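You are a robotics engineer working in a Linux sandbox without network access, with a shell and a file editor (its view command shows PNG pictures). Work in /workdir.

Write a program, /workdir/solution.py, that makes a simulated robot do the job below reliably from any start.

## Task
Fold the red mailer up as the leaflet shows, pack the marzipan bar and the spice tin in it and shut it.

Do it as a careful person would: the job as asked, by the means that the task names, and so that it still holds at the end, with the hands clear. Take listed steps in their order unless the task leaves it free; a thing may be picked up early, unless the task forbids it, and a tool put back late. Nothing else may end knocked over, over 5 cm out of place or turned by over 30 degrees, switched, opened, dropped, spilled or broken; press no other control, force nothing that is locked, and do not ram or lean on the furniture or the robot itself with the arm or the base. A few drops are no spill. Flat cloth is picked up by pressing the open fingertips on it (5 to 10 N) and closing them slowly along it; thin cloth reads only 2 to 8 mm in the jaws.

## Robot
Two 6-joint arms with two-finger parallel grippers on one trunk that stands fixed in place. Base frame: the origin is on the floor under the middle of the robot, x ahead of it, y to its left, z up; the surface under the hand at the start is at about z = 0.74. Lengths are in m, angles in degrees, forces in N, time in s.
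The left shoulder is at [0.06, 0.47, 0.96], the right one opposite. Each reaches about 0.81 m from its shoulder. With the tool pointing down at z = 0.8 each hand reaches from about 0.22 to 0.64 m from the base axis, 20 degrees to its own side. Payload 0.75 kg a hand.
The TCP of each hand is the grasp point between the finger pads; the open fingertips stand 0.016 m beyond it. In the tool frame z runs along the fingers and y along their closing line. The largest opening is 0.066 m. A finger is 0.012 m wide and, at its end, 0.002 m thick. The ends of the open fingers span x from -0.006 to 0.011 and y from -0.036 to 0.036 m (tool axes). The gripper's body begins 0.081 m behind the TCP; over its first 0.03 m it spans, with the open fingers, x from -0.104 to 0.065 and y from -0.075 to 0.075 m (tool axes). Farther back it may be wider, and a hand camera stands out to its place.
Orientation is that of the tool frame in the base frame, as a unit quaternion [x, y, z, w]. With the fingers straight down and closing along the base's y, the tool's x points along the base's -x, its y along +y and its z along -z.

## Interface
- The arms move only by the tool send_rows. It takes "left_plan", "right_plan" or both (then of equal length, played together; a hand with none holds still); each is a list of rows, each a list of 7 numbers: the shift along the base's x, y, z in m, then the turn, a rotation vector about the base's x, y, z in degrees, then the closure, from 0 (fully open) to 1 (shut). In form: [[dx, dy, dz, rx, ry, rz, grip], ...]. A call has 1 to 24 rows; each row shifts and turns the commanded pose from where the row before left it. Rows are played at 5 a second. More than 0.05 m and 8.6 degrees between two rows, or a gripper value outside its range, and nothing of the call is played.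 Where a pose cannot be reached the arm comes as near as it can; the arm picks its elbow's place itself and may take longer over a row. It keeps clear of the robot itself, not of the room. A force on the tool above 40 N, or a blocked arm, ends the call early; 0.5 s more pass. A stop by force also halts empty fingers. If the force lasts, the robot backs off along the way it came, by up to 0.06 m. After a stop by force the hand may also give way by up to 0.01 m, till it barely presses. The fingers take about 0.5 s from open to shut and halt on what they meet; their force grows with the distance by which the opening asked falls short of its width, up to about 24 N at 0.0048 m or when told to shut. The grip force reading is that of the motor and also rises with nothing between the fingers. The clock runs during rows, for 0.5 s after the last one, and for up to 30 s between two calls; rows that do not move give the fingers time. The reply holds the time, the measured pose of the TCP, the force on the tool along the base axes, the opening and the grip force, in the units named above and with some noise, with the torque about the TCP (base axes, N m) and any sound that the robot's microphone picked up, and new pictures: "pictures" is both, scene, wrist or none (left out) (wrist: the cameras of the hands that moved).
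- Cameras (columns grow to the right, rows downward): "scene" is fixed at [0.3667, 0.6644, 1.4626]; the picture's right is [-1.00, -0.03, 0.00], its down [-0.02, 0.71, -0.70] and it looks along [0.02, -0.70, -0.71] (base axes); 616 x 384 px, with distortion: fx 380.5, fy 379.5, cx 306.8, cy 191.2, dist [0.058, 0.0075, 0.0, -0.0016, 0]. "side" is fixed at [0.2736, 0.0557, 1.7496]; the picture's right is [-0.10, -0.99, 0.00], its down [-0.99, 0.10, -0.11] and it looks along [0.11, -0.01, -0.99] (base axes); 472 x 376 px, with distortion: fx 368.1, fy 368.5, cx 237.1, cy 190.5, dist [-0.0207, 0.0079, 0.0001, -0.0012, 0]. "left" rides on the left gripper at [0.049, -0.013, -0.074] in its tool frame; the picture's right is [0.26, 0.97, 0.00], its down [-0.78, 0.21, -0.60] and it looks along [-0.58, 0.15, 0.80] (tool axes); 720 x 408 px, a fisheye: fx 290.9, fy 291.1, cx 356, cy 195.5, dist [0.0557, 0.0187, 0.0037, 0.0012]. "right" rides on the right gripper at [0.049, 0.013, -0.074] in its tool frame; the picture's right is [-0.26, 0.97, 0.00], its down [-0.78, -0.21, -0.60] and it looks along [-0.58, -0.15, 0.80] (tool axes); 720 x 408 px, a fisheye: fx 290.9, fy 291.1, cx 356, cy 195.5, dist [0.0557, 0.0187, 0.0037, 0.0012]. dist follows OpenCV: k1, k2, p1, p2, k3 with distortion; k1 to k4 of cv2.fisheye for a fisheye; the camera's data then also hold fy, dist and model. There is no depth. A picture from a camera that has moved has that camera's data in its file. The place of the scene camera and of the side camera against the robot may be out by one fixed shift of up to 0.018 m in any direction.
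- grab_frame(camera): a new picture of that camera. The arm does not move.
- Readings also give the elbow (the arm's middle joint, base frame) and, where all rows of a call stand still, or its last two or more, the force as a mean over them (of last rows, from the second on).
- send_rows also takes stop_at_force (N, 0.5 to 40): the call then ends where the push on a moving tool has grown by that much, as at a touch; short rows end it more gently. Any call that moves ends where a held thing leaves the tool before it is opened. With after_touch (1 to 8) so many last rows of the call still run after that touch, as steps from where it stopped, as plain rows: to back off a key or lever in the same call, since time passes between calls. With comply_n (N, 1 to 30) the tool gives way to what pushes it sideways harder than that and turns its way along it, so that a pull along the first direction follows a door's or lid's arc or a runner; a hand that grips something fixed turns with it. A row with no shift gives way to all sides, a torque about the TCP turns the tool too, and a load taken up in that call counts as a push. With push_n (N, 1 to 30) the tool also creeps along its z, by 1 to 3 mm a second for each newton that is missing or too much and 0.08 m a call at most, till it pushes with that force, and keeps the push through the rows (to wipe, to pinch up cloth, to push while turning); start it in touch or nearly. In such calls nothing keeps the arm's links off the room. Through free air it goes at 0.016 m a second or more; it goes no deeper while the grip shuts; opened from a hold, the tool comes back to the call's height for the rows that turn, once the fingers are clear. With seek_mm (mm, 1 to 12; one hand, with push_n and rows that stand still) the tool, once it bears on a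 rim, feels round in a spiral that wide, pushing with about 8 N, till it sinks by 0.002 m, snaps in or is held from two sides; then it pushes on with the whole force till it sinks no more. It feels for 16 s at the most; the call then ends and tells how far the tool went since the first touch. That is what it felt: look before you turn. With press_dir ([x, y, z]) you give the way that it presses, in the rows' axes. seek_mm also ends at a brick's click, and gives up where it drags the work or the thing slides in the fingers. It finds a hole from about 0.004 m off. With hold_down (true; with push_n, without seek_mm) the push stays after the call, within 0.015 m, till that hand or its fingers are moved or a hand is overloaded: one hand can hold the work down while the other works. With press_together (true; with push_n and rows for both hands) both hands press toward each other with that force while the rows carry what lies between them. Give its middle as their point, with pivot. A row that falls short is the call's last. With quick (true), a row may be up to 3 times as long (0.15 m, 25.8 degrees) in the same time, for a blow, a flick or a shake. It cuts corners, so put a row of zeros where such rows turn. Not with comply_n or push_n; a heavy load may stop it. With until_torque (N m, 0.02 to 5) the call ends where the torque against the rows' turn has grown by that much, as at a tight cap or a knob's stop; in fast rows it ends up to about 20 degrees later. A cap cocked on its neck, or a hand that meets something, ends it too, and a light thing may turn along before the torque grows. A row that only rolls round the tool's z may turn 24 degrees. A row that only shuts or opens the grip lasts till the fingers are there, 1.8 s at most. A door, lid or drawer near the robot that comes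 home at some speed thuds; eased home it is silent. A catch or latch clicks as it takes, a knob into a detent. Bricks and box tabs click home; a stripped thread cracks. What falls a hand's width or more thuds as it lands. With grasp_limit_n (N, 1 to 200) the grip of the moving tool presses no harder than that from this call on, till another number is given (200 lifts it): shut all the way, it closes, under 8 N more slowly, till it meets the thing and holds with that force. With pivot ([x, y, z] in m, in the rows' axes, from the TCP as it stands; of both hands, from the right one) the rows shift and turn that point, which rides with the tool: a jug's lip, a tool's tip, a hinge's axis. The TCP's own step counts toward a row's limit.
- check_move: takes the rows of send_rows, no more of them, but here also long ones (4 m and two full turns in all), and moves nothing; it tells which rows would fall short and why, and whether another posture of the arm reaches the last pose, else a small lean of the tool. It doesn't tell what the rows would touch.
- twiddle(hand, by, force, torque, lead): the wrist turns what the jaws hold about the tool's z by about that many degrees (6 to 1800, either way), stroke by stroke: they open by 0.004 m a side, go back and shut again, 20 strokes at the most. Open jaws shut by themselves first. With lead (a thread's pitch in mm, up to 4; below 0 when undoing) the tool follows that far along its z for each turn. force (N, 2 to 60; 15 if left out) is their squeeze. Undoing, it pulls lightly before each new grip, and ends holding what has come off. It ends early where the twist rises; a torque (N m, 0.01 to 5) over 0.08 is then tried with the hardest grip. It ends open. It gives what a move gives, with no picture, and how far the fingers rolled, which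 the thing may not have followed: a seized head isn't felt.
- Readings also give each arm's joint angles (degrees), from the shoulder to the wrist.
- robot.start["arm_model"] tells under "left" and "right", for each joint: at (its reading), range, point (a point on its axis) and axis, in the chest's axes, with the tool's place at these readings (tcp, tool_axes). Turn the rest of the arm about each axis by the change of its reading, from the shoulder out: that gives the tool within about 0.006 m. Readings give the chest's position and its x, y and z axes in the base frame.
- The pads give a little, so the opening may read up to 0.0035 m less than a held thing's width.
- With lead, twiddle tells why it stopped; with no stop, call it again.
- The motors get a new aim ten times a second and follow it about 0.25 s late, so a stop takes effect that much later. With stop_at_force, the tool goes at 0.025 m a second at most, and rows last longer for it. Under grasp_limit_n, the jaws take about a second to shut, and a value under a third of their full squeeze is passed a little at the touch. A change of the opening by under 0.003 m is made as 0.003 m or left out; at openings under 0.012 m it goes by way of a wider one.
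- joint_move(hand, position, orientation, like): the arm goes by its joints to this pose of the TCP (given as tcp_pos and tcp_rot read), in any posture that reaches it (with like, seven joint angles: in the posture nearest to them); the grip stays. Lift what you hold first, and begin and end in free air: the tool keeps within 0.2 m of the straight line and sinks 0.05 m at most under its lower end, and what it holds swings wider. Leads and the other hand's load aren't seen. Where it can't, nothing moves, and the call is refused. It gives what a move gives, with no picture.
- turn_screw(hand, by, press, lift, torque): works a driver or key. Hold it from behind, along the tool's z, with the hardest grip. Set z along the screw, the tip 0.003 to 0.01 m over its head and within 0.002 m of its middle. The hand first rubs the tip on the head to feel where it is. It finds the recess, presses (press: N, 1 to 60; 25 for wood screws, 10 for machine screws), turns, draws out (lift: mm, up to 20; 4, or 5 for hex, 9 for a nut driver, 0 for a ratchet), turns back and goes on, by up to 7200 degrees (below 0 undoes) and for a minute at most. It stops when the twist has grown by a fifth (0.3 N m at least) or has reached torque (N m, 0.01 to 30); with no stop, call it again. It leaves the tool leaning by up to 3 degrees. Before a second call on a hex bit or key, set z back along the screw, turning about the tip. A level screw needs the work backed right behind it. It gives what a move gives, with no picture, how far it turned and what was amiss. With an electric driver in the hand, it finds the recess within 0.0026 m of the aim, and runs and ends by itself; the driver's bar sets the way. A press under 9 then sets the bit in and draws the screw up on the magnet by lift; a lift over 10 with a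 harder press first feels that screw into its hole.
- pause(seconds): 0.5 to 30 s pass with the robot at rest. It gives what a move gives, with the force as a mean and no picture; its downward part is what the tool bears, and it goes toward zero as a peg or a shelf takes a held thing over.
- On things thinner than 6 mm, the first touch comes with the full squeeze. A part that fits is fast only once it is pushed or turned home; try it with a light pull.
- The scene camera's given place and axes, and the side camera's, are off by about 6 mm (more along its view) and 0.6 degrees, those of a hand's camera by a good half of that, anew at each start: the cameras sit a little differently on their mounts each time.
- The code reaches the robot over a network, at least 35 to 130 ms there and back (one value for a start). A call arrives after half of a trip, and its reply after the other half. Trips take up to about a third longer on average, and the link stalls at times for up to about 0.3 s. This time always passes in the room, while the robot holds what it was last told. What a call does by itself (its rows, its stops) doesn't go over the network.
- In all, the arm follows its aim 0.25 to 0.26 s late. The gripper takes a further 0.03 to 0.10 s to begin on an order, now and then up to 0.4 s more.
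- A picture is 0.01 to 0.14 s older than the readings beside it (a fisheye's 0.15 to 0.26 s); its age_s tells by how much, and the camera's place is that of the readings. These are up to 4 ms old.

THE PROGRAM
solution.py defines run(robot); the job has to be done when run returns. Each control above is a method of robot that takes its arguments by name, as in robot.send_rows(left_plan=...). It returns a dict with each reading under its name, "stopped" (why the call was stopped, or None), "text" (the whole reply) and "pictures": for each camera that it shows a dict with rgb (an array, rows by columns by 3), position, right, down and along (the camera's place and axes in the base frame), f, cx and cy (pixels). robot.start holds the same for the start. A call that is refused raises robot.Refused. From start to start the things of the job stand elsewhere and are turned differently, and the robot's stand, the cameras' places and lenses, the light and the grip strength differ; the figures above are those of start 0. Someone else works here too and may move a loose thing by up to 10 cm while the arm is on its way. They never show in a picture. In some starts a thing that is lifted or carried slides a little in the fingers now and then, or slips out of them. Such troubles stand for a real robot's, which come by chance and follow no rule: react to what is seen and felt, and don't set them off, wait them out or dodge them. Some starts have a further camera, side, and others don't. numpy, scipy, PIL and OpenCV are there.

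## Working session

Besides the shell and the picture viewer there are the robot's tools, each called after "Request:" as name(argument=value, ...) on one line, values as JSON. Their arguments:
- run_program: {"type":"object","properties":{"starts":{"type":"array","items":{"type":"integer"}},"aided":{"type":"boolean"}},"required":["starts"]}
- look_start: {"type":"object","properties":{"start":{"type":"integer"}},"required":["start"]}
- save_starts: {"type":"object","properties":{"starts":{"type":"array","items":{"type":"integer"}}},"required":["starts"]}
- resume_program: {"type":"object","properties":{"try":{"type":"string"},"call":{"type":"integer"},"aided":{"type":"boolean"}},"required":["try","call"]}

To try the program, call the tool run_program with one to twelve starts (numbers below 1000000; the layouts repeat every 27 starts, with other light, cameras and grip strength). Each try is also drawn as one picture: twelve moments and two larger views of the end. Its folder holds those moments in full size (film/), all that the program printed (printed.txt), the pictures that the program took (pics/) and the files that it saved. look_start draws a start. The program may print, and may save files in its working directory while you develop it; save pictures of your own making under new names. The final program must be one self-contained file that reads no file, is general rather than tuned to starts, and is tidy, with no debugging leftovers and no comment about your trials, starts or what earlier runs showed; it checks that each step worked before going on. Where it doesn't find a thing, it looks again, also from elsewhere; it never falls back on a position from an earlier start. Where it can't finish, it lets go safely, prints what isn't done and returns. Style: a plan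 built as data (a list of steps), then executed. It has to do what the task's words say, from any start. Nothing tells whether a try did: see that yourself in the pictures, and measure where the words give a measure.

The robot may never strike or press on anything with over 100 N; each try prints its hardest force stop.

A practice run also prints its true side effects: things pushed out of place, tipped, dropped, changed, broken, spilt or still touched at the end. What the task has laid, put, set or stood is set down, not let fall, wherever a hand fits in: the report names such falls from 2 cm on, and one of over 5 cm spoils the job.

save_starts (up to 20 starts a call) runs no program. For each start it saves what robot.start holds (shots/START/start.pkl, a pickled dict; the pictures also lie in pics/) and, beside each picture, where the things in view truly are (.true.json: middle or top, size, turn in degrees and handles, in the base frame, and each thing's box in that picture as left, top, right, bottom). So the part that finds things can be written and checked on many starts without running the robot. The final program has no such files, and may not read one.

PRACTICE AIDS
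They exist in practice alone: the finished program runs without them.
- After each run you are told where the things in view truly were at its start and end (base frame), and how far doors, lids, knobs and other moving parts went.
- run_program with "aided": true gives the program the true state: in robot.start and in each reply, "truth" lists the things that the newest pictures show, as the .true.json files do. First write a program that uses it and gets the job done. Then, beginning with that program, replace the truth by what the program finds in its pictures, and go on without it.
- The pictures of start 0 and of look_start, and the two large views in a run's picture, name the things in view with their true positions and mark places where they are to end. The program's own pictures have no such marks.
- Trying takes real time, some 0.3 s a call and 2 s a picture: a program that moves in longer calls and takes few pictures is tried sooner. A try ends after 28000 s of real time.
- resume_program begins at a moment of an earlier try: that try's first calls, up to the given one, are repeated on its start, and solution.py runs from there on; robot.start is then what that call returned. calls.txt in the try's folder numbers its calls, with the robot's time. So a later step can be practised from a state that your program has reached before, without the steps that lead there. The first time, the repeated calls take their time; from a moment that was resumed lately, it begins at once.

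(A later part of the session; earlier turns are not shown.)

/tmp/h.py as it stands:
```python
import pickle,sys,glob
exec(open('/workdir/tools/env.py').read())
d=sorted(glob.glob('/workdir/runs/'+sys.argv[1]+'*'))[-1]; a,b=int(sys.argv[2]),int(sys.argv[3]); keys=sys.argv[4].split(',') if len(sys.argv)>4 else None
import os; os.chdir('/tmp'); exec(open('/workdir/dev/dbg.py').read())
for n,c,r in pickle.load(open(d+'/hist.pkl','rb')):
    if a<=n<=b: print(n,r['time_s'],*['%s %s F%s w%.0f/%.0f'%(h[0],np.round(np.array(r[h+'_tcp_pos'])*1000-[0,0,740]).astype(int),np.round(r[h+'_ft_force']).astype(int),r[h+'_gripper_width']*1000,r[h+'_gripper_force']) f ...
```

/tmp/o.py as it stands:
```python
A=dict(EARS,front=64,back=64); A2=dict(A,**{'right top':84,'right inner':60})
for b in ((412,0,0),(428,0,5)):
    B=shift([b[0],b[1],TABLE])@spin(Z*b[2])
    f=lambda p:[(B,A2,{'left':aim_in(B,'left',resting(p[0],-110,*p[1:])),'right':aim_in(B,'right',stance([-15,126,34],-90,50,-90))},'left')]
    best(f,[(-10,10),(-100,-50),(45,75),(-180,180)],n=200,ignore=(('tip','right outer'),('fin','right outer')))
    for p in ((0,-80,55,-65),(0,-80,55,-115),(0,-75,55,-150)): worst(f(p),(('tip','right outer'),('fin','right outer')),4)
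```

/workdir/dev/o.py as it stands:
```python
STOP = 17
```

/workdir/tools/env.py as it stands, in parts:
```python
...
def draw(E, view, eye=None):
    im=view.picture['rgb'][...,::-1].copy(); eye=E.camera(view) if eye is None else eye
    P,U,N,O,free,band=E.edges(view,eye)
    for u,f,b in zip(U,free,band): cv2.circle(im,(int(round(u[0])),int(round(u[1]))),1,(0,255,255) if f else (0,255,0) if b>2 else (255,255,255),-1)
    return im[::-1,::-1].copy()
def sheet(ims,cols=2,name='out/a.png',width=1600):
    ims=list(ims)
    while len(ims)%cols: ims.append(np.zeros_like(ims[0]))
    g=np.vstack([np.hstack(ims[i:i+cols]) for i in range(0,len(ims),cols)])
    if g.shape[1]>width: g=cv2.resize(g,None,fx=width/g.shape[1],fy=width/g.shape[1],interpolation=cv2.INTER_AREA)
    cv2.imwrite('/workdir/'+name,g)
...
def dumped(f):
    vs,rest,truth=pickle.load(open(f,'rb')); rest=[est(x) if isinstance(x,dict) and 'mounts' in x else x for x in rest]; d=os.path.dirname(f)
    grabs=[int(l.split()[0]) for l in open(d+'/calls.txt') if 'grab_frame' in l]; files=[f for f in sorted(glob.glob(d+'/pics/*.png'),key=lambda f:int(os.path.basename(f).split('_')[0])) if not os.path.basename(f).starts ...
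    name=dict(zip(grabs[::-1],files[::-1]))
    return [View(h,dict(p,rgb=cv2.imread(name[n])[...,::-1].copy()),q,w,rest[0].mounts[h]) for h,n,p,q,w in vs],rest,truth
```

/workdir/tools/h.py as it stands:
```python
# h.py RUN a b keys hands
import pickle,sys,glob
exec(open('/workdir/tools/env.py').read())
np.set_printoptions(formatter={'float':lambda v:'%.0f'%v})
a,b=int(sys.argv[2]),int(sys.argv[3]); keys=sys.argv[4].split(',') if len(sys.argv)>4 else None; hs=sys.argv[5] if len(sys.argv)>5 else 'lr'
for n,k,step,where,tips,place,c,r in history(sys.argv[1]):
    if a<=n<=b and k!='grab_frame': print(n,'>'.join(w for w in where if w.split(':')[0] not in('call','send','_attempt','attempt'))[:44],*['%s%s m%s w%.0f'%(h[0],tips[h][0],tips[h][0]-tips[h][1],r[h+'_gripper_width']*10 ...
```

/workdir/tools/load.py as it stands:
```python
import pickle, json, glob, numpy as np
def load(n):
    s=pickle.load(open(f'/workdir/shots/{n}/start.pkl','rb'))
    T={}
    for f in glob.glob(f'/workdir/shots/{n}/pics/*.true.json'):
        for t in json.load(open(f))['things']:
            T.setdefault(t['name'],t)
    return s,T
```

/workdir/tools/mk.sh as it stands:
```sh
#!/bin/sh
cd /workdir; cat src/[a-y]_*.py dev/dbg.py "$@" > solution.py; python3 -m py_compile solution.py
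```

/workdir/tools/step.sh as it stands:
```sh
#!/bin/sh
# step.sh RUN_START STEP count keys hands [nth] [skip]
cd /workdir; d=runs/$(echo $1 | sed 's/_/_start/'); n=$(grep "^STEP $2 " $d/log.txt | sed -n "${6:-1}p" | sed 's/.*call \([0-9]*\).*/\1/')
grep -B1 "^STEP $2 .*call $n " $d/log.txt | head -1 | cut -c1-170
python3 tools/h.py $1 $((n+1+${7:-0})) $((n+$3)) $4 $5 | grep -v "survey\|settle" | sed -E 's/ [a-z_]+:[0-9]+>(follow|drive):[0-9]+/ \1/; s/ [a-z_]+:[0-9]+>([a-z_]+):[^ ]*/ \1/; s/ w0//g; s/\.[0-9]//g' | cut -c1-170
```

Request:
resume_program(try="057_start22", call=354, aided=true)

```text
start 22: the program ran to its end; ended at 1107 s after 240 calls; force stops 0; side effects: none; picture: runs/059_start22/film.png
truly, at the start (base frame, m): red mailer middle [0.34, 0.001, 0.741], turned -57.0 degrees; marzipan bar middle [0.338, 0.316, 0.749], turned -46.0 degrees; red mailer inside top [0.344, 0.004, 0.743], turned -57.0 degrees; spice tin middle [0.447, -0.291, 0.749], turned -159.0 degrees; red mailer right front ear middle [0.332, -0.146, 0.741], turned to -0.0 degrees (shut 90.0, open 0.0); red mailer right outer wall middle [0.411, -0.108, 0.741], turned to -0.0 degrees (shut 90.0, open 0.0); red mailer right wall top middle [0.429, -0.137, 0.741], turned to 0.0 degrees (shut 90.0, open 0.0); red mailer front wall middle [0.266, -0.046, 0.741], turned to 0.0 degrees (shut 90.0, open 0.0); red mailer right inner wall middle [0.448, -0.166, 0.741], turned to 0.0 degrees (shut 90.0, open 0.0); red mailer right back ear middle [0.478, -0.053, 0.741], turned to 0.0 degrees (shut 90.0, open 0.0); red mailer left back ear middle [0.348, 0.149, 0.741], turned to 0.0 degrees (shut 90.0, open 0.0); red mailer left outer wall middle [0.27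, 0.111, 0.741], turned to -0.0 degrees (shut 90.0, open 0.0); red mailer left wall top middle [0.251, 0.14, 0.741], turned to 0.0 degrees (shut 90.0, open 0.0); red mailer left inner wall middle [0.232, 0.169, 0.741], turned to 0.0 degrees (shut 90.0, open 0.0); red mailer back wall middle [0.414, 0.049, 0.741], turned to -0.0 degrees (shut 90.0, open 0.0); red mailer left lid wing middle [0.428, 0.189, 0.741], turned to 0.0 degrees (shut 90.0, open 0.0)
truly, at the end (base frame, m): red mailer middle [0.404, 0.003, 0.741], turned -91.0 degrees; marzipan bar middle [0.409, 0.007, 0.77], turned -91.0 degrees; red mailer inside top [0.408, 0.003, 0.743], turned -91.0 degrees; spice tin middle [0.408, 0.001, 0.752], turned -1.0 degrees; red mailer right lid wing middle [0.461, -0.108, 0.86], turned to 0.5 degrees (shut 90.0, open 0.0); red mailer left lid wing middle [0.458, 0.112, 0.86], turned to 14.5 degrees (shut 90.0, open 0.0); red mailer right wall top middle [0.403, -0.093, 0.805], turned to 81.1 degrees (shut 90.0, open 0.0); red mailer left wall top middle [0.405, 0.098, 0.805], turned to 81.1 degrees (shut 90.0, open 0.0); red mailer right outer wall middle [0.403, -0.096, 0.773], turned to 89.6 degrees (shut 90.0, open 0.0); red mailer left outer wall middle [0.405, 0.101, 0.773], turned to 89.6 degrees (shut 90.0, open 0.0); red mailer right front ear middle [0.371, -0.092, 0.772], turned to 89.5 degrees (shut 90.0, open 0.0); red mailer right inner wall middle [0.403, -0.089, 0.775], turned to 98.1 degrees (shut 90.0, open 0.0); red mailer right back ear middle [0.435, -0.093, 0.772], turned to 89.5 degrees (shut 90.0, open 0.0); red mailer left front ear middle [0.373, 0.098, 0.772], turned to 89.5 degrees (shut 90.0, open 0.0); red mailer left inner wall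 middle [0.405, 0.094, 0.775], turned to 98.1 degrees (shut 90.0, open 0.0); red mailer left back ear middle [0.437, 0.097, 0.772], turned to 89.5 degrees (shut 90.0, open 0.0)
truly, parts that move: red mailer right front ear turns from 90 (shut) to 0 (open) degrees: -0 at the start, -0 to 95.2 on the way, 89.5 at the end; red mailer right outer wall turns from 90 (shut) to 0 (open) degrees: -0 at the start, -0 to 90.6 on the way, 89.6 at the end; red mailer right wall top turns from 90 (shut) to 0 (open) degrees: 0 at the start, 0 to 106.6 on the way, 81.1 at the end; red mailer front wall turns from 90 (shut) to 0 (open) degrees: 0 at the start, 0 to 89.2 on the way, 89.2 at the end; red mailer right inner wall turns from 90 (shut) to 0 (open) degrees: 0 at the start, 0 to 111.9 on the way, 98.1 at the end; red mailer right back ear turns from 90 (shut) to 0 (open) degrees: 0 at the start, 0 to 95 on the way, 89.5 at the end; red mailer left back ear turns from 90 (shut) to 0 (open) degrees: 0 at the start, 0 to 95.4 on the way, 89.5 at the end; red mailer left outer wall turns from 90 (shut) to 0 (open) degrees: -0 at the start, -0 to 90.5 on the way, 89.6 at the end
```

```bash
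cd /workdir; cat runs/059_start22/log.txt | cut -c1-170; tools/step.sh 059_22 11 26 Ro,Rt,Ri,Rfe,Rbe right | cut -c1-170;  tools/step.sh 059_22 13 20 Lo,Lt,Li,Lfe,Lw left | cut -c1-170 | tail -14; tools/step.sh 059_22 14 26 Lo,Lt,Li,Lfe,Lbe left | cut -c1-170
```

```text
STEP 9 bend the right side at its top call 354 t 641.0
    approach 357 73 21
  survey 378 place [411.3 2.6 2.2] err [2.3 0.6 0.2] t0 F=72/? B=68/? Rfe=98/95 Rbe=89/95 Ro=8/7 Rt=58/62 Ri=10/5
STEP 10 stand both walls upright call 378 t 687.8
  survey 398 place [411.6 3.1 2.2] err [2.6 1.1 0.2] t0 F=86/? B=87/? Ro=8/7 Rt=58/62 Ri=10/5
STEP 11 roll the right side in and lock it call 398 t 741.2
   TEXT 430 heard: click, click
  survey 439 place [410.2 6.4 3.7] err [2.2 2.4 0.7] t0 F=88/? B=88/? Rfe=92/90 Rbe=88/90 Ro=90/90 Rt=89/81 Ri=90/98
STEP 12 lift the left side call 439 t 803.4
  survey 465 place [411.5 1.7 2.4] err [1.5 1.7 0.4] t0 F=88/? B=89/? Lfe=99/95 Lbe=98/95 Lo=17/16 Lt=16/24 Li=9/1 Rt=89/81 Ri=90/98
STEP 13 bend the left side at its top call 465 t 857.8
    approach 468 65 17
  survey 488 place [408.0 4.8 1.4] err [2.0 0.8 0.4] t0 F=88/? B=89/? Lfe=98/95 Lbe=97/95 Lo=8/9 Lt=57/64 Li=10/1 Rt=88/81 Ri=90/98
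STEP 14 roll the left side in and lock it call 488 t 907.3
   TEXT 522 heard: click, click
  survey 531 place [405.4 3.8 -0.2] err [1.4 0.8 0.8] t0 F=89/? B=90/? Lfe=89/90 Lbe=89/90 Lo=92/90 Lt=88/81 Li=90/98 Rt=88/81 Ri=91/98
STEP 15 pack the spice tin call 531 t 971.9
    item 536 spice [297.5 -380.0 81.8] err [-0.5 -2.0 -7.2] 
    item 538 spice [301.5 -377.0 89.2] err [3.5 1.0 0.2] 
    item 541 spice [300.8 -377.0 89.6] err [2.8 1.0 0.6] 
    held 550 w 52.6 [1.5 0.0 5.0] [0.0 0.0 0.0] err [-1.0 2.4 -2.0] 1
    item 556 spice [408.7 4.3 177.8] err [0.7 3.3 -1.2] 
  survey 563 place [405.8 4.1 -0.1] err [1.8 1.1 0.9] t0 B=90/? Li=91/98 Ri=91/98
STEP 16 pack the marzipan bar call 563 t 1041.2
    item 568 marzi [300.0 376.0 91.5] err [-2.0 2.0 2.5] 
    item 570 marzi [300.8 376.7 90.1] err [-1.2 2.7 1.1] 
    item 573 marzi [300.8 376.7 90.3] err [-1.2 2.7 1.4] 
    held 581 w 44.8 [1.5 0.0 6.5] [0.0 0.0 0.0] err [3.2 -0.4 -3.6] 14
    item 587 marzi [410.0 8.3 91.5] err [1.0 1.3 2.5] 
  survey 594 place [406.0 3.4 -0.2] err [2.0 0.4 0.8] t0 B=90/? Li=91/98 Ri=91/98
END 594 1106.6 (404,3,741 y-1 t0) Lbe=89.5 Lfe=89.5 Li=98.1 Lo=89.6 Lt=81.1 Lw=14.5 Rbe=89.5 Rfe=89.5 Ri=98.1 Ro=89.6 Rt=81.1
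  survey 398 place [411.6 3.1 2.2] err [2.6 1.1 0.2] t0 F=86/? B=87/? Ro=8/7 Rt=58/62 Ri=10/5
399 approach r[-7 -269 98] m[1 1 6] w66 (409,2,741 y2 t0) Ro=7 Rt=62 Ri=5
400 approach r[-7 -270 92] m[1 0 0] w66 (409,2,741 y2 t0) Rt=62 Ri=5 Rfe=94
403 hold r[-6 -269 92] m[2 0 0] w66 (409,2,741 y2 t0) Rt=62 Ri=5 Rfe=94 Rbe=95
404 follow r[-9 -213 40] m[-1 -0 1] w66 (409,2,741 y2 t0) Ro=7 Rt=62 Ri=5 Rfe=94
406 drive r[-8 -197 39] m[0 -1 -0] w66 (409,2,741 y2 t0) Ro=8 Rt=63 Ri=5 Rfe=94 Rbe=95
407 drive r[-8 -180 39] m[0 -1 -0] w66 (409,2,741 y2 t0) Ro=14 Rt=71 Ri=5 Rfe=94 Rbe=95
408 drive r[-8 -163 39] m[0 -0 0] w66 (409,2,741 y2 t0) Ro=17 Rt=85 Ri=7 Rfe=94 Rbe=95
409 drive r[-8 -148 39] m[0 -2 -0] w66 (409,2,741 y2 t0) Ro=21 Rt=96 Ri=8 Rfe=94 Rbe=95
410 drive r[-7 -141 39] m[1 -0 0] w66 (409,2,741 y2 t0) Ro=25 Rt=99 Ri=8 Rfe=94 Rbe=95
411 drive r[-8 -131 48] m[0 -0 -1] w55 (409,2,741 y2 t0) Ro=29 Rt=100 Ri=9 Rfe=94 Rbe=95
412 drive r[-8 -127 52] m[0 -1 0] w52 (409,2,741 y2 t0) Ro=35 Rt=96 Ri=9 Rfe=94 Rbe=94
413 drive r[-7 -114 62] m[1 -1 -1] w52 (409,2,741 y2 t0) Ro=52 Rt=85 Ri=8 Rfe=94 Rbe=94
414 drive r[-8 -108 66] m[0 0 -0] w52 (409,2,741 y2 t0) Ro=59 Rt=79 Ri=7 Rfe=94 Rbe=94
415 drive r[-8 -93 72] m[0 0 1] w55 (409,2,741 y2 t0) Ro=74 Rt=69 Ri=6 Rfe=94 Rbe=94
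416 drive r[-8 -87 73] m[0 0 0] w55 (409,2,741 y2 t0) Ro=79 Rt=65 Ri=5 Rfe=94 Rbe=94
417 drive r[-8 -78 72] m[-0 -0 0] w55 (409,2,741 y2 t0) Ro=88 Rt=63 Ri=5 Rfe=94 Rbe=94
418 drive r[-8 -72 65] m[-0 2 1] w54 (409,2,741 y2 t0) Ro=90 Rt=75 Ri=5 Rfe=95 Rbe=94
419 drive r[-9 -71 59] m[-1 2 1] w54 (409,2,741 y2 t0) Ro=90 Rt=86 Ri=7 Rfe=95 Rbe=94
420 drive r[-8 -73 45] m[0 2 1] w49 (409,2,741 y2 t0) Ro=90 Rt=95 Ri=18 Rfe=95 Rbe=95
421 drive r[-8 -74 41] m[0 2 2] w48 (409,2,741 y2 t0) Ro=90 Rt=96 Ri=23 Rfe=95 Rbe=94
422 drive r[-9 -81 26] m[-1 2 0] w35 (409,2,741 y2 t0) Ro=90 Rt=97 Ri=49 Rfe=92 Rbe=92
423 drive r[-8 -86 25] m[0 3 5] w23 (409,2,741 y2 t0) Ro=90 Rt=98 Ri=61 Rfe=90 Rbe=90
424 lift_off r[-8 -86 25] m[0 3 5] w23 (409,2,741 y2 t0) Ro=89 Rt=98 Ri=62 Rfe=90 Rbe=90
469 follow l[-42 191 47] m[-1 0 -0] w50 (410,0,741 y2 t0) Lo=16 Lt=23 Li=1 Lfe=94 Lw=16
470 grip l[-41 190 46] m[-0 -1 -1] w2 (409,0,742 y2 t0) Lo=14 Lt=24 Li=1 Lfe=94 Lw=16
471 drive l[-41 186 44] m[0 -2 2] w2 (409,0,742 y2 t1) Lo=7 Lt=36 Li=7 Lfe=94 Lw=16
472 drive l[-41 181 44] m[-0 -1 0] w2 (410,0,742 y2 t0) Lo=4 Lt=46 Li=11 Lfe=94 Lw=16
473 drive l[-41 174 44] m[0 -1 -1] w2 (411,-1,742 y2 t0) Lo=2 Lt=55 Li=14 Lfe=94 Lw=16
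474 drive l[-40 167 47] m[1 -0 1] w2 (410,0,742 y2 t0) Lo=2 Lt=65 Li=14 Lfe=94 Lw=16
475 drive l[-42 159 47] m[-1 0 -0] w2 (408,1,742 y2 t0) Lo=1 Lt=78 Li=14 Lfe=94 Lw=16
476 drive l[-42 150 45] m[-1 0 -0] w2 (407,2,742 y2 t0) Lo=1 Lt=91 Li=13 Lfe=94 Lw=16
477 drive l[-42 142 42] m[-1 -1 -1] w2 (406,2,741 y1 t0) Lo=0 Lt=104 Li=12 Lfe=94 Lw=16
478 drive l[-43 140 41] m[-2 0 -0] w2 (406,2,742 y1 t0) Lo=1 Lt=107 Li=12 Lfe=94 Lw=16
479 bend_knee:1491 l[-42 140 41] m[-1 -0 -0] w2 (406,2,742 y1 t0) Lo=1 Lt=109 Li=10 Lfe=94 Lw=16
480 follow l[-42 170 54] m[-1 1 0] w2 (406,3,742 y1 t0) Lo=8 Lt=69 Li=2 Lfe=94 Lw=16
481 grip l[-42 170 54] m[-1 1 0] w60 (406,4,741 y1 t0) Lo=8 Lt=64 Li=1 Lfe=94 Lw=16
482 follow l[-55 179 112] m[-0 -0 0] w60 (406,4,741 y1 t0) Lo=8 Lt=64 Li=1 Lfe=94 Lw=16
  survey 488 place [408.0 4.8 1.4] err [2.0 0.8 0.4] t0 F=88/? B=89/? Lfe=98/95 Lbe=97/95 Lo=8/9 Lt=57/64 Li=10/1 Rt=88/81 Ri=90/98
489 approach l[-8 267 100] m[-0 -3 8] w66 (406,4,741 y1 t0) Lo=8 Lt=64 Li=1
490 approach l[-6 270 95] m[2 -0 3] w66 (406,4,741 y1 t0) Lt=64 Li=1
493 hold l[-6 270 95] m[2 -0 3] w66 (406,4,741 y1 t0) Li=1 Lfe=94 Lbe=94
494 follow l[-10 212 40] m[-2 -1 1] w66 (406,4,741 y1 t0) Lo=8 Lt=64 Li=1
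497 drive l[-9 197 38] m[-1 1 -1] w66 (406,4,741 y1 t0) Lo=9 Lt=64 Li=1 Lfe=94
498 drive l[-8 180 39] m[0 1 -0] w66 (406,4,741 y1 t0) Lo=15 Lt=73 Li=1 Lfe=94 Lbe=94
499 drive l[-8 164 40] m[-0 1 1] w66 (406,4,741 y1 t0) Lo=17 Lt=87 Li=3 Lfe=94 Lbe=94
500 drive l[-7 147 39] m[1 1 0] w66 (406,4,741 y1 t0) Lo=23 Lt=98 Li=4 Lfe=94 Lbe=94
501 drive l[-7 141 38] m[1 0 -1] w66 (406,4,741 y1 t0) Lo=24 Lt=103 Li=5 Lfe=94 Lbe=94
502 drive l[-8 130 49] m[0 0 1] w55 (406,4,741 y1 t0) Lo=30 Lt=101 Li=5 Lfe=94 Lbe=94
503 drive l[-7 127 52] m[1 0 0] w51 (406,4,741 y1 t0) Lo=36 Lt=99 Li=5 Lfe=94 Lbe=94
504 drive l[-8 113 62] m[0 1 -1] w51 (406,4,741 y1 t0) Lo=52 Lt=88 Li=4 Lfe=94 Lbe=94
505 drive l[-8 108 66] m[-0 -0 -1] w51 (406,4,741 y1 t0) Lo=59 Lt=82 Li=3 Lfe=94 Lbe=94
506 drive l[-8 92 72] m[-0 -1 1] w54 (406,4,741 y1 t0) Lo=75 Lt=71 Li=2 Lfe=94 Lbe=94
507 drive l[-8 88 72] m[-0 0 -0] w54 (406,4,741 y1 t0) Lo=79 Lt=69 Li=2 Lfe=94 Lbe=94
508 drive l[-8 77 72] m[-0 0 -0] w54 (406,4,741 y1 t0) Lo=88 Lt=65 Li=1 Lfe=94 Lbe=94
509 drive l[-8 73 64] m[-0 -2 1] w54 (406,4,741 y1 t0) Lo=90 Lt=78 Li=2 Lfe=94 Lbe=94
510 drive l[-9 72 58] m[-1 -1 1] w54 (406,4,741 y1 t0) Lo=90 Lt=89 Li=3 Lfe=94 Lbe=94
511 drive l[-8 73 46] m[0 -2 2] w51 (406,4,741 y1 t0) Lo=90 Lt=99 Li=12 Lfe=94 Lbe=94
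512 drive l[-8 74 41] m[0 -2 2] w48 (406,4,741 y1 t0) Lo=90 Lt=99 Li=20 Lfe=94 Lbe=94
513 drive l[-10 81 25] m[-2 -2 -0] w35 (406,4,741 y1 t0) Lo=90 Lt=99 Li=48 Lfe=93 Lbe=93
514 drive l[-9 85 24] m[-1 -4 4] w24 (406,3,741 y1 t0) Lo=90 Lt=98 Li=61 Lfe=91 Lbe=91
```

```bash
cd /workdir && for k in 25 29; do sed -n '/^STEP 17/,$p' runs/057_start$k/log.txt | cut -c1-150; done; tools/step.sh 057_29 20 40 lid,tuck,Lw,Rw,F right | cut -c1-150 | tail -32
```

```text
STEP 17 fold the left wing in call 672 t 1288.8
  survey 701 place [411.6 5.4 1.4] err [0.6 -0.6 -0.6] t0 lid=-2/? Lt=82/93 Li=98/86 Lw=92/92
STEP 18 fold the right wing in call 701 t 1348.8
  survey 730 place [411.0 4.9 1.5] err [0.0 -0.1 -0.5] t0 lid=-2/? Lt=82/93 Li=98/86 Rt=83/95 Ri=99/85 Rw=98/96
STEP 19 bend the tuck flap call 730 t 1408.9
  survey 751 place [411.9 5.0 1.6] err [0.9 -1.0 -0.4] t0 lid=-0/? tuck=48/? Lt=82/93 Li=98/86 Rt=82/95 Ri=99/85
STEP 20 shut the lid call 751 t 1457.6
  survey 791 place [411.0 4.4 0.9] err [1.0 -0.6 -0.1] t0 lid=89/? tuck=88/? Lt=82/93 Li=98/86 Rt=83/94 Ri=99/85
END 791 1525.3 (410,5,741 y1 t0) Lbe=89.9 Lfe=89.8 Li=86.5 Lo=89.6 Lt=92.8 Lw=91.8 Rbe=89.5 Rfe=89.5 Ri=85.3 Ro=89.6 Rt=94.0 Rw=95.5
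STEP 17 fold the left wing in call 642 t 1197.4
  survey 671 place [409.1 0.2 -6.4] err [3.1 0.2 -0.4] t0 lid=-2/? Lw=94/93
STEP 18 fold the right wing in call 671 t 1256.2
  survey 700 place [409.1 -1.1 -6.0] err [4.1 -0.1 -0.0] t0 lid=-2/? Rt=82/95 Ri=99/85 Rw=96/94
STEP 19 bend the tuck flap call 700 t 1315.5
  survey 723 place [409.9 -0.8 -5.6] err [3.9 0.2 0.4] t0 lid=-1/? tuck=50/? Rt=82/95 Ri=99/85
STEP 20 shut the lid call 723 t 1365.9
  survey 761 place [411.3 -0.5 -5.6] err [4.3 0.5 0.4] t0 lid=89/? tuck=88/? Rt=82/94 Ri=99/85
END 761 1431.1 (407,-1,741 y-6 t0) Lbe=89.5 Lfe=89.5 Li=95.2 Lo=89.6 Lt=84.1 Lw=92.9 Rbe=89.5 Rfe=89.5 Ri=85.2 Ro=89.6 Rt=94.1 Rw=94.1
  survey 723 place [409.9 -0.8 -5.6] err [3.9 0.2 0.4] t0 lid=-1/? tuck=50/? Rt=82/95 Ri=99/85
724 approach r[93 -123 196] m[4 -35 -15] w66 (406,-1,741 y-6 t0) lid=-1 tuck=50 Lw=92 Rw=94 F=89
725 approach r[88 -87 212] m[-1 2 2] w66 (406,-1,741 y-6 t0) lid=-1 tuck=50 Lw=92 Rw=94 F=89
728 hold r[88 -87 212] m[-0 2 2] w66 (406,-1,741 y-6 t0) lid=-1 tuck=50 Lw=92 Rw=94 F=89
729 follow r[54 -23 182] m[-1 -1 0] w66 (406,-1,741 y-6 t0) lid=-1 tuck=50 Lw=92 Rw=94 F=89
731 drive r[48 -22 176] m[0 -0 1] w58 (406,-1,741 y-6 t0) lid=1 tuck=51 Lw=92 Rw=94 F=89
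732 drive r[45 -22 173] m[3 -0 2] w54 (406,-1,741 y-6 t0) lid=3 tuck=51 Lw=92 Rw=94 F=89
733 drive r[35 -22 169] m[1 -0 3] w51 (406,-1,741 y-6 t0) lid=9 tuck=58 Lw=92 Rw=94 F=89
734 drive r[30 -22 166] m[2 -0 5] w46 (406,-1,741 y-6 t0) lid=12 tuck=75 Lw=92 Rw=94 F=89
735 drive r[24 -22 161] m[1 0 3] w43 (407,-1,741 y-6 t0) lid=14 tuck=92 Lw=92 Rw=94 F=89
736 drive r[22 -22 161] m[1 0 5] w41 (407,-1,741 y-6 t0) lid=15 tuck=95 Lw=92 Rw=94 F=89
737 drive r[19 -20 157] m[0 2 5] w38 (407,-1,741 y-6 t0) lid=16 tuck=108 Lw=92 Rw=94 F=89
738 drive r[16 -18 152] m[-2 4 2] w35 (407,-1,741 y-6 t0) lid=16 tuck=114 Lw=92 Rw=94 F=89
739 drive r[4 -19 146] m[-3 3 2] w35 (407,-1,741 y-6 t0) lid=23 tuck=114 Lw=92 Rw=94 F=89
740 drive r[-6 -20 140] m[-2 2 4] w36 (407,-1,741 y-6 t0) lid=29 tuck=113 Lw=92 Rw=94 F=89
741 drive r[-16 -20 129] m[-3 2 1] w36 (407,-1,741 y-6 t0) lid=38 tuck=114 Lw=92 Rw=94 F=89
742 drive r[-24 -20 117] m[-4 2 -0] w36 (407,-1,741 y-6 t0) lid=46 tuck=115 Lw=92 Rw=94 F=89
743 drive r[-30 -20 107] m[-3 2 -0] w36 (407,-1,741 y-6 t0) lid=54 tuck=116 Lw=92 Rw=94 F=89
744 drive r[-35 -21 95] m[-3 1 1] w36 (407,-1,741 y-6 t0) lid=61 tuck=115 Lw=92 Rw=94 F=89
745 drive r[-38 -20 90] m[-1 2 3] w36 (407,-1,741 y-6 t0) lid=66 tuck=109 Lw=92 Rw=94 F=89
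746 drive r[-35 -22 91] m[4 0 3] w37 (407,-1,741 y-6 t0) lid=67 tuck=106 Lw=92 Rw=94 F=89
747 drive r[-38 -23 91] m[7 -1 3] w46 (407,-1,741 y-6 t0) lid=67 tuck=104 Lw=92 Rw=94 F=89
748 drive r[-49 -26 85] m[6 -4 -0] w66 (407,-1,741 y-6 t0) lid=71 tuck=102 Lw=92 Rw=94 F=89
749 drive r[-59 -19 78] m[-2 3 0] w66 (407,-1,741 y-6 t0) lid=78 tuck=99 Lw=92 Rw=94 F=89
750 drive r[-61 -23 66] m[-3 -1 -2] w66 (407,-1,741 y-6 t0) lid=85 tuck=93 Lw=92 Rw=94 F=89
751 drive r[-59 -21 62] m[-0 1 0] w66 (407,-1,741 y-6 t0) lid=88 tuck=91 Lw=92 Rw=94 F=89
752 follow r[-61 -23 57] m[-2 -1 -4] w66 (407,-1,741 y-6 t0) lid=91 tuck=88 Lw=92 Rw=94 F=89
753 shut_lid:1629 r[-61 -23 57] m[-2 -1 -5] w66 (407,-1,741 y-6 t0) lid=91 tuck=88 Lw=92 Rw=94 F=89
754 follow r[-60 -20 124] m[-1 2 2] w66 (407,-1,741 y-6 t0) lid=91 tuck=88 Lw=92 Rw=94 F=89
755 lift_off r[-60 -21 124] m[-1 1 2] w66 (407,-1,741 y-6 t0) lid=91 tuck=88 Lw=92 Rw=94 F=89
```

```bash
cd /workdir && python3 - <<'EOF'
exec(open('/workdir/tools/env.py').read())
vs,rest,T=dumped('/workdir/runs/059_start22/app_0357.pkl'); E=rest[0]
v2,r2,T2=dumped('/workdir/runs/059_start22/app_0468.pkl')
sheet([draw(E,vs[0]),draw(r2[0],v2[0])],2)
EOF
```

```text
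(no output)
```

View /workdir/out/a.png

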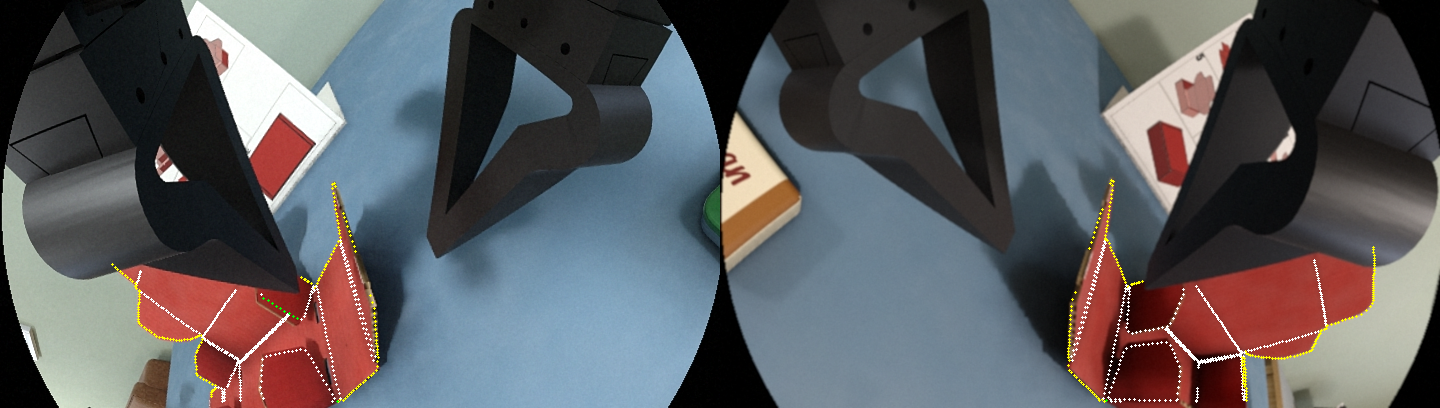

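```bash
cd /workdir && echo "STOP = 99" > dev/o.py && tools/mk.sh dev/o.py && cp -r src backup/src_ctx12b
```

```text
(no output)
```

Request:
run_program(starts=[30,31,32,33,34,35,36,37,38,39,40,41], aided=true)

```text
start 30: the program ran to its end; ended at 1362 s after 737 calls; force stops 0; side effects: none; picture: runs/060_start30/film.png
truly, at the start (base frame, m): red mailer middle [0.352, -0.029, 0.741], turned -80.0 degrees; marzipan bar middle [0.394, 0.363, 0.749], turned 15.0 degrees; red mailer inside top [0.356, -0.028, 0.743], turned -80.0 degrees; spice tin middle [0.302, -0.307, 0.749], turned -133.0 degrees; red mailer right outer wall middle [0.375, -0.157, 0.741], turned to -0.0 degrees (shut 90.0, open 0.0); red mailer right wall top middle [0.381, -0.191, 0.741], turned to 0.0 degrees (shut 90.0, open 0.0); red mailer right inner wall middle [0.387, -0.225, 0.741], turned to 0.0 degrees (shut 90.0, open 0.0); red mailer left wall top middle [0.324, 0.134, 0.741], turned to 0.0 degrees (shut 90.0, open 0.0); red mailer left outer wall middle [0.33, 0.099, 0.741], turned to -0.0 degrees (shut 90.0, open 0.0); red mailer right back ear middle [0.458, -0.132, 0.741], turned to 0.0 degrees (shut 90.0, open 0.0); red mailer left inner wall middle [0.318, 0.167, 0.741], turned to 0.0 degrees (shut 90.0, open 0.0); red mailer right front ear middle [0.288, -0.162, 0.741], turned to -0.0 degrees (shut 90.0, open 0.0); red mailer left back ear middle [0.417, 0.104, 0.741], turned to 0.0 degrees (shut 90.0, open 0.0); red mailer left front ear middle [0.246, 0.074, 0.741], turned to -0.0 degrees (shut 90.0, open 0.0); red mailer back wall middle [0.439, -0.014, 0.741], turned to -0.0 degrees (shut 90.0, open 0.0); red mailer front wall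 middle [0.266, -0.044, 0.741], turned to 0.0 degrees (shut 90.0, open 0.0)
truly, at the end (base frame, m): red mailer middle [0.4, 0.001, 0.741], turned -91.0 degrees; marzipan bar middle [0.406, 0.004, 0.77], turned 88.0 degrees; red mailer inside top [0.404, 0.001, 0.743], turned -91.0 degrees; spice tin middle [0.403, 0.0, 0.752], turned 179.0 degrees; red mailer left wall top middle [0.401, 0.097, 0.804], turned to 93.8 degrees (shut 90.0, open 0.0); red mailer right wall top middle [0.398, -0.094, 0.804], turned to 93.9 degrees (shut 90.0, open 0.0); red mailer left outer wall middle [0.401, 0.1, 0.773], turned to 89.6 degrees (shut 90.0, open 0.0); red mailer right outer wall middle [0.398, -0.097, 0.773], turned to 89.6 degrees (shut 90.0, open 0.0); red mailer right front ear middle [0.366, -0.093, 0.772], turned to 89.5 degrees (shut 90.0, open 0.0); red mailer left front ear middle [0.37, 0.097, 0.772], turned to 89.5 degrees (shut 90.0, open 0.0); red mailer left back ear middle [0.432, 0.096, 0.771], turned to 89.5 degrees (shut 90.0, open 0.0); red mailer left inner wall middle [0.401, 0.093, 0.773], turned to 85.6 degrees (shut 90.0, open 0.0); red mailer right inner wall middle [0.398, -0.09, 0.773], turned to 85.5 degrees (shut 90.0, open 0.0); red mailer right back ear middle [0.429, -0.094, 0.771], turned to 89.5 degrees (shut 90.0, open 0.0); red mailer left lid wing middle [0.402, 0.087, 0.779], turned to 92.2 degrees (shut 90.0, open 0.0); red mailer right lid wing middle [0.399, -0.084, 0.779], turned to 94.4 degrees (shut 90.0, open 0.0)
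truly, parts that move: red mailer right outer wall turns from 90 (shut) to 0 (open) degrees: -0 at the start, -0.1 to 90.7 on the way, 89.6 at the end; red mailer right wall top turns from 90 (shut) to 0 (open) degrees: 0 at the start, 0 to 103.6 on the way, 93.9 at the end; red mailer right inner wall turns from 90 (shut) to 0 (open) degrees: 0 at the start, 0 to 112.2 on the way, 85.5 at the end; red mailer left wall top turns from 90 (shut) to 0 (open) degrees: 0 at the start, 0 to 107.7 on the way, 93.8 at the end; red mailer left outer wall turns from 90 (shut) to 0 (open) degrees: -0 at the start, -0 to 90.5 on the way, 89.6 at the end; red mailer right back ear turns from 90 (shut) to 0 (open) degrees: 0 at the start, -8.4 to 162.8 on the way, 89.5 at the end; red mailer left inner wall turns from 90 (shut) to 0 (open) degrees: 0 at the start, -0.1 to 111.9 on the way, 85.6 at the end; red mailer right front ear turns from 90 (shut) to 0 (open) degrees: -0 at the start, -18.8 to 160.2 on the way, 89.5 at the end
The mailer is folded, packed and shut.

start 31: the program ran to its end; ended at 1335 s after 721 calls; force stops 0; side effects: none; picture: runs/060_start31/film.png
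truly, at the start (base frame, m): red mailer middle [0.294, 0.008, 0.741], turned -108.0 degrees; marzipan bar middle [0.45, 0.382, 0.749], turned -37.0 degrees; red mailer inside top [0.298, 0.007, 0.743], turned -108.0 degrees; spice tin middle [0.297, -0.356, 0.749], turned -135.0 degrees; red mailer right back ear middle [0.339, -0.133, 0.741], turned to 0.0 degrees (shut 90.0, open 0.0); red mailer left outer wall middle [0.335, 0.131, 0.741], turned to -0.0 degrees (shut 90.0, open 0.0); red mailer left wall top middle [0.346, 0.164, 0.741], turned to 0.0 degrees (shut 90.0, open 0.0); red mailer left inner wall middle [0.357, 0.197, 0.741], turned to 0.0 degrees (shut 90.0, open 0.0); red mailer right outer wall middle [0.254, -0.116, 0.741], turned to -0.0 degrees (shut 90.0, open 0.0); red mailer left front ear middle [0.25, 0.149, 0.741], turned to -0.0 degrees (shut 90.0, open 0.0); red mailer right wall top middle [0.243, -0.149, 0.741], turned to 0.0 degrees (shut 90.0, open 0.0); red mailer right lid wing middle [0.426, -0.152, 0.741], turned to 0.0 degrees (shut 90.0, open 0.0); red mailer back wall middle [0.378, -0.02, 0.741], turned to -0.0 degrees (shut 90.0, open 0.0); red mailer left back ear middle [0.414, 0.095, 0.741], turned to 0.0 degrees (shut 90.0, open 0.0); red mailer right inner wall middle [0.232, -0.181, 0.741], turned to 0.0 degrees (shut 90.0, open 0.0); red mailer lid middle [0.46, -0.047, 0.741], turned to -0.0 degrees (shut 90.0, open 0.0)
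truly, at the end (base frame, m): red mailer middle [0.413, -0.003, 0.741], turned -91.0 degrees; marzipan bar middle [0.418, 0.001, 0.77], turned -90.0 degrees; red mailer inside top [0.417, -0.003, 0.743], turned -91.0 degrees; spice tin middle [0.416, -0.004, 0.752], turned 0.0 degrees; red mailer left wall top middle [0.414, 0.092, 0.804], turned to 93.7 degrees (shut 90.0, open 0.0); red mailer right wall top middle [0.412, -0.098, 0.804], turned to 93.4 degrees (shut 90.0, open 0.0); red mailer left outer wall middle [0.414, 0.096, 0.773], turned to 89.6 degrees (shut 90.0, open 0.0); red mailer right outer wall middle [0.412, -0.101, 0.773], turned to 89.6 degrees (shut 90.0, open 0.0); red mailer left front ear middle [0.382, 0.093, 0.772], turned to 89.9 degrees (shut 90.0, open 0.0); red mailer left inner wall middle [0.414, 0.089, 0.773], turned to 85.7 degrees (shut 90.0, open 0.0); red mailer left back ear middle [0.445, 0.092, 0.771], turned to 89.9 degrees (shut 90.0, open 0.0); red mailer right front ear middle [0.38, -0.098, 0.772], turned to 89.5 degrees (shut 90.0, open 0.0); red mailer right back ear middle [0.443, -0.098, 0.771], turned to 89.5 degrees (shut 90.0, open 0.0); red mailer right inner wall middle [0.412, -0.094, 0.773], turned to 85.9 degrees (shut 90.0, open 0.0); red mailer left lid wing middle [0.415, 0.083, 0.779], turned to 93.8 degrees (shut 90.0, open 0.0); red mailer right lid wing middle [0.413, -0.088, 0.779], turned to 93.1 degrees (shut 90.0, open 0.0)
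truly, parts that move: red mailer right back ear turns from 90 (shut) to 0 (open) degrees: 0 at the start, -9.7 to 163.1 on the way, 89.5 at the end; red mailer left outer wall turns from 90 (shut) to 0 (open) degrees: -0 at the start, -0.1 to 90.5 on the way, 89.6 at the end; red mailer left wall top turns from 90 (shut) to 0 (open) degrees: 0 at the start, 0 to 106.5 on the way, 93.7 at the end; red mailer left inner wall turns from 90 (shut) to 0 (open) degrees: 0 at the start, -0.1 to 113.1 on the way, 85.7 at the end; red mailer right outer wall turns from 90 (shut) to 0 (open) degrees: -0 at the start, -0.1 to 90.7 on the way, 89.6 at the end; red mailer left front ear turns from 90 (shut) to 0 (open) degrees: -0 at the start, -17.5 to 166.4 on the way, 89.9 at the end; red mailer right wall top turns from 90 (shut) to 0 (open) degrees: 0 at the start, 0 to 106.1 on the way, 93.4 at the end; red mailer right lid wing turns from 90 (shut) to 0 (open) degrees: 0 at the start, 0 to 158.2 on the way, 93.1 at the end
The mailer is folded, packed and shut.

start 32: the program ran to its end; ended at 1380 s after 716 calls; force stops 0; side effects: none; picture: runs/060_start32/film.png
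truly, at the start (base frame, m): red mailer middle [0.318, -0.026, 0.741], turned -97.0 degrees; marzipan bar middle [0.429, 0.366, 0.749], turned -18.0 degrees; red mailer inside top [0.322, -0.026, 0.743], turned -97.0 degrees; spice tin middle [0.493, -0.297, 0.749], turned 163.0 degrees; red mailer right back ear middle [0.389, -0.155, 0.741], turned to 0.0 degrees (shut 90.0, open 0.0); red mailer right outer wall middle [0.302, -0.155, 0.741], turned to -0.0 degrees (shut 90.0, open 0.0); red mailer right wall top middle [0.298, -0.189, 0.741], turned to 0.0 degrees (shut 90.0, open 0.0); red mailer right lid wing middle [0.478, -0.156, 0.741], turned to 0.0 degrees (shut 90.0, open 0.0); red mailer right inner wall middle [0.294, -0.223, 0.741], turned to 0.0 degrees (shut 90.0, open 0.0); red mailer back wall middle [0.405, -0.036, 0.741], turned to -0.0 degrees (shut 90.0, open 0.0); red mailer lid middle [0.491, -0.047, 0.741], turned to -0.0 degrees (shut 90.0, open 0.0); red mailer right front ear middle [0.217, -0.134, 0.741], turned to -0.0 degrees (shut 90.0, open 0.0); red mailer left inner wall middle [0.341, 0.172, 0.741], turned to 0.0 degrees (shut 90.0, open 0.0); red mailer left wall top middle [0.337, 0.138, 0.741], turned to 0.0 degrees (shut 90.0, open 0.0); red mailer left outer wall middle [0.333, 0.103, 0.741], turned to -0.0 degrees (shut 90.0, open 0.0); red mailer tuck flap middle [0.573, -0.056, 0.741], turned to -0.0 degrees (shut 90.0, open 0.0)
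truly, at the end (base frame, m): red mailer middle [0.411, -0.001, 0.741], turned -88.0 degrees; marzipan bar middle [0.419, -0.002, 0.77], turned -88.0 degrees; red mailer inside top [0.415, -0.001, 0.743], turned -88.0 degrees; spice tin middle [0.413, -0.003, 0.752], turned 2.0 degrees; red mailer left wall top middle [0.408, 0.094, 0.804], turned to 93.6 degrees (shut 90.0, open 0.0); red mailer right wall top middle [0.415, -0.096, 0.805], turned to 84.8 degrees (shut 90.0, open 0.0); red mailer left outer wall middle [0.408, 0.097, 0.773], turned to 89.6 degrees (shut 90.0, open 0.0); red mailer right outer wall middle [0.415, -0.1, 0.773], turned to 89.6 degrees (shut 90.0, open 0.0); red mailer left front ear middle [0.376, 0.093, 0.772], turned to 89.5 degrees (shut 90.0, open 0.0); red mailer left back ear middle [0.439, 0.095, 0.771], turned to 89.5 degrees (shut 90.0, open 0.0); red mailer right front ear middle [0.383, -0.097, 0.772], turned to 89.5 degrees (shut 90.0, open 0.0); red mailer left inner wall middle [0.408, 0.09, 0.773], turned to 85.8 degrees (shut 90.0, open 0.0); red mailer right inner wall middle [0.415, -0.093, 0.774], turned to 94.5 degrees (shut 90.0, open 0.0); red mailer right back ear middle [0.446, -0.095, 0.771], turned to 89.5 degrees (shut 90.0, open 0.0); red mailer left lid wing middle [0.409, 0.085, 0.779], turned to 92.9 degrees (shut 90.0, open 0.0); red mailer right lid wing middle [0.415, -0.087, 0.779], turned to 93.3 degrees (shut 90.0, open 0.0)
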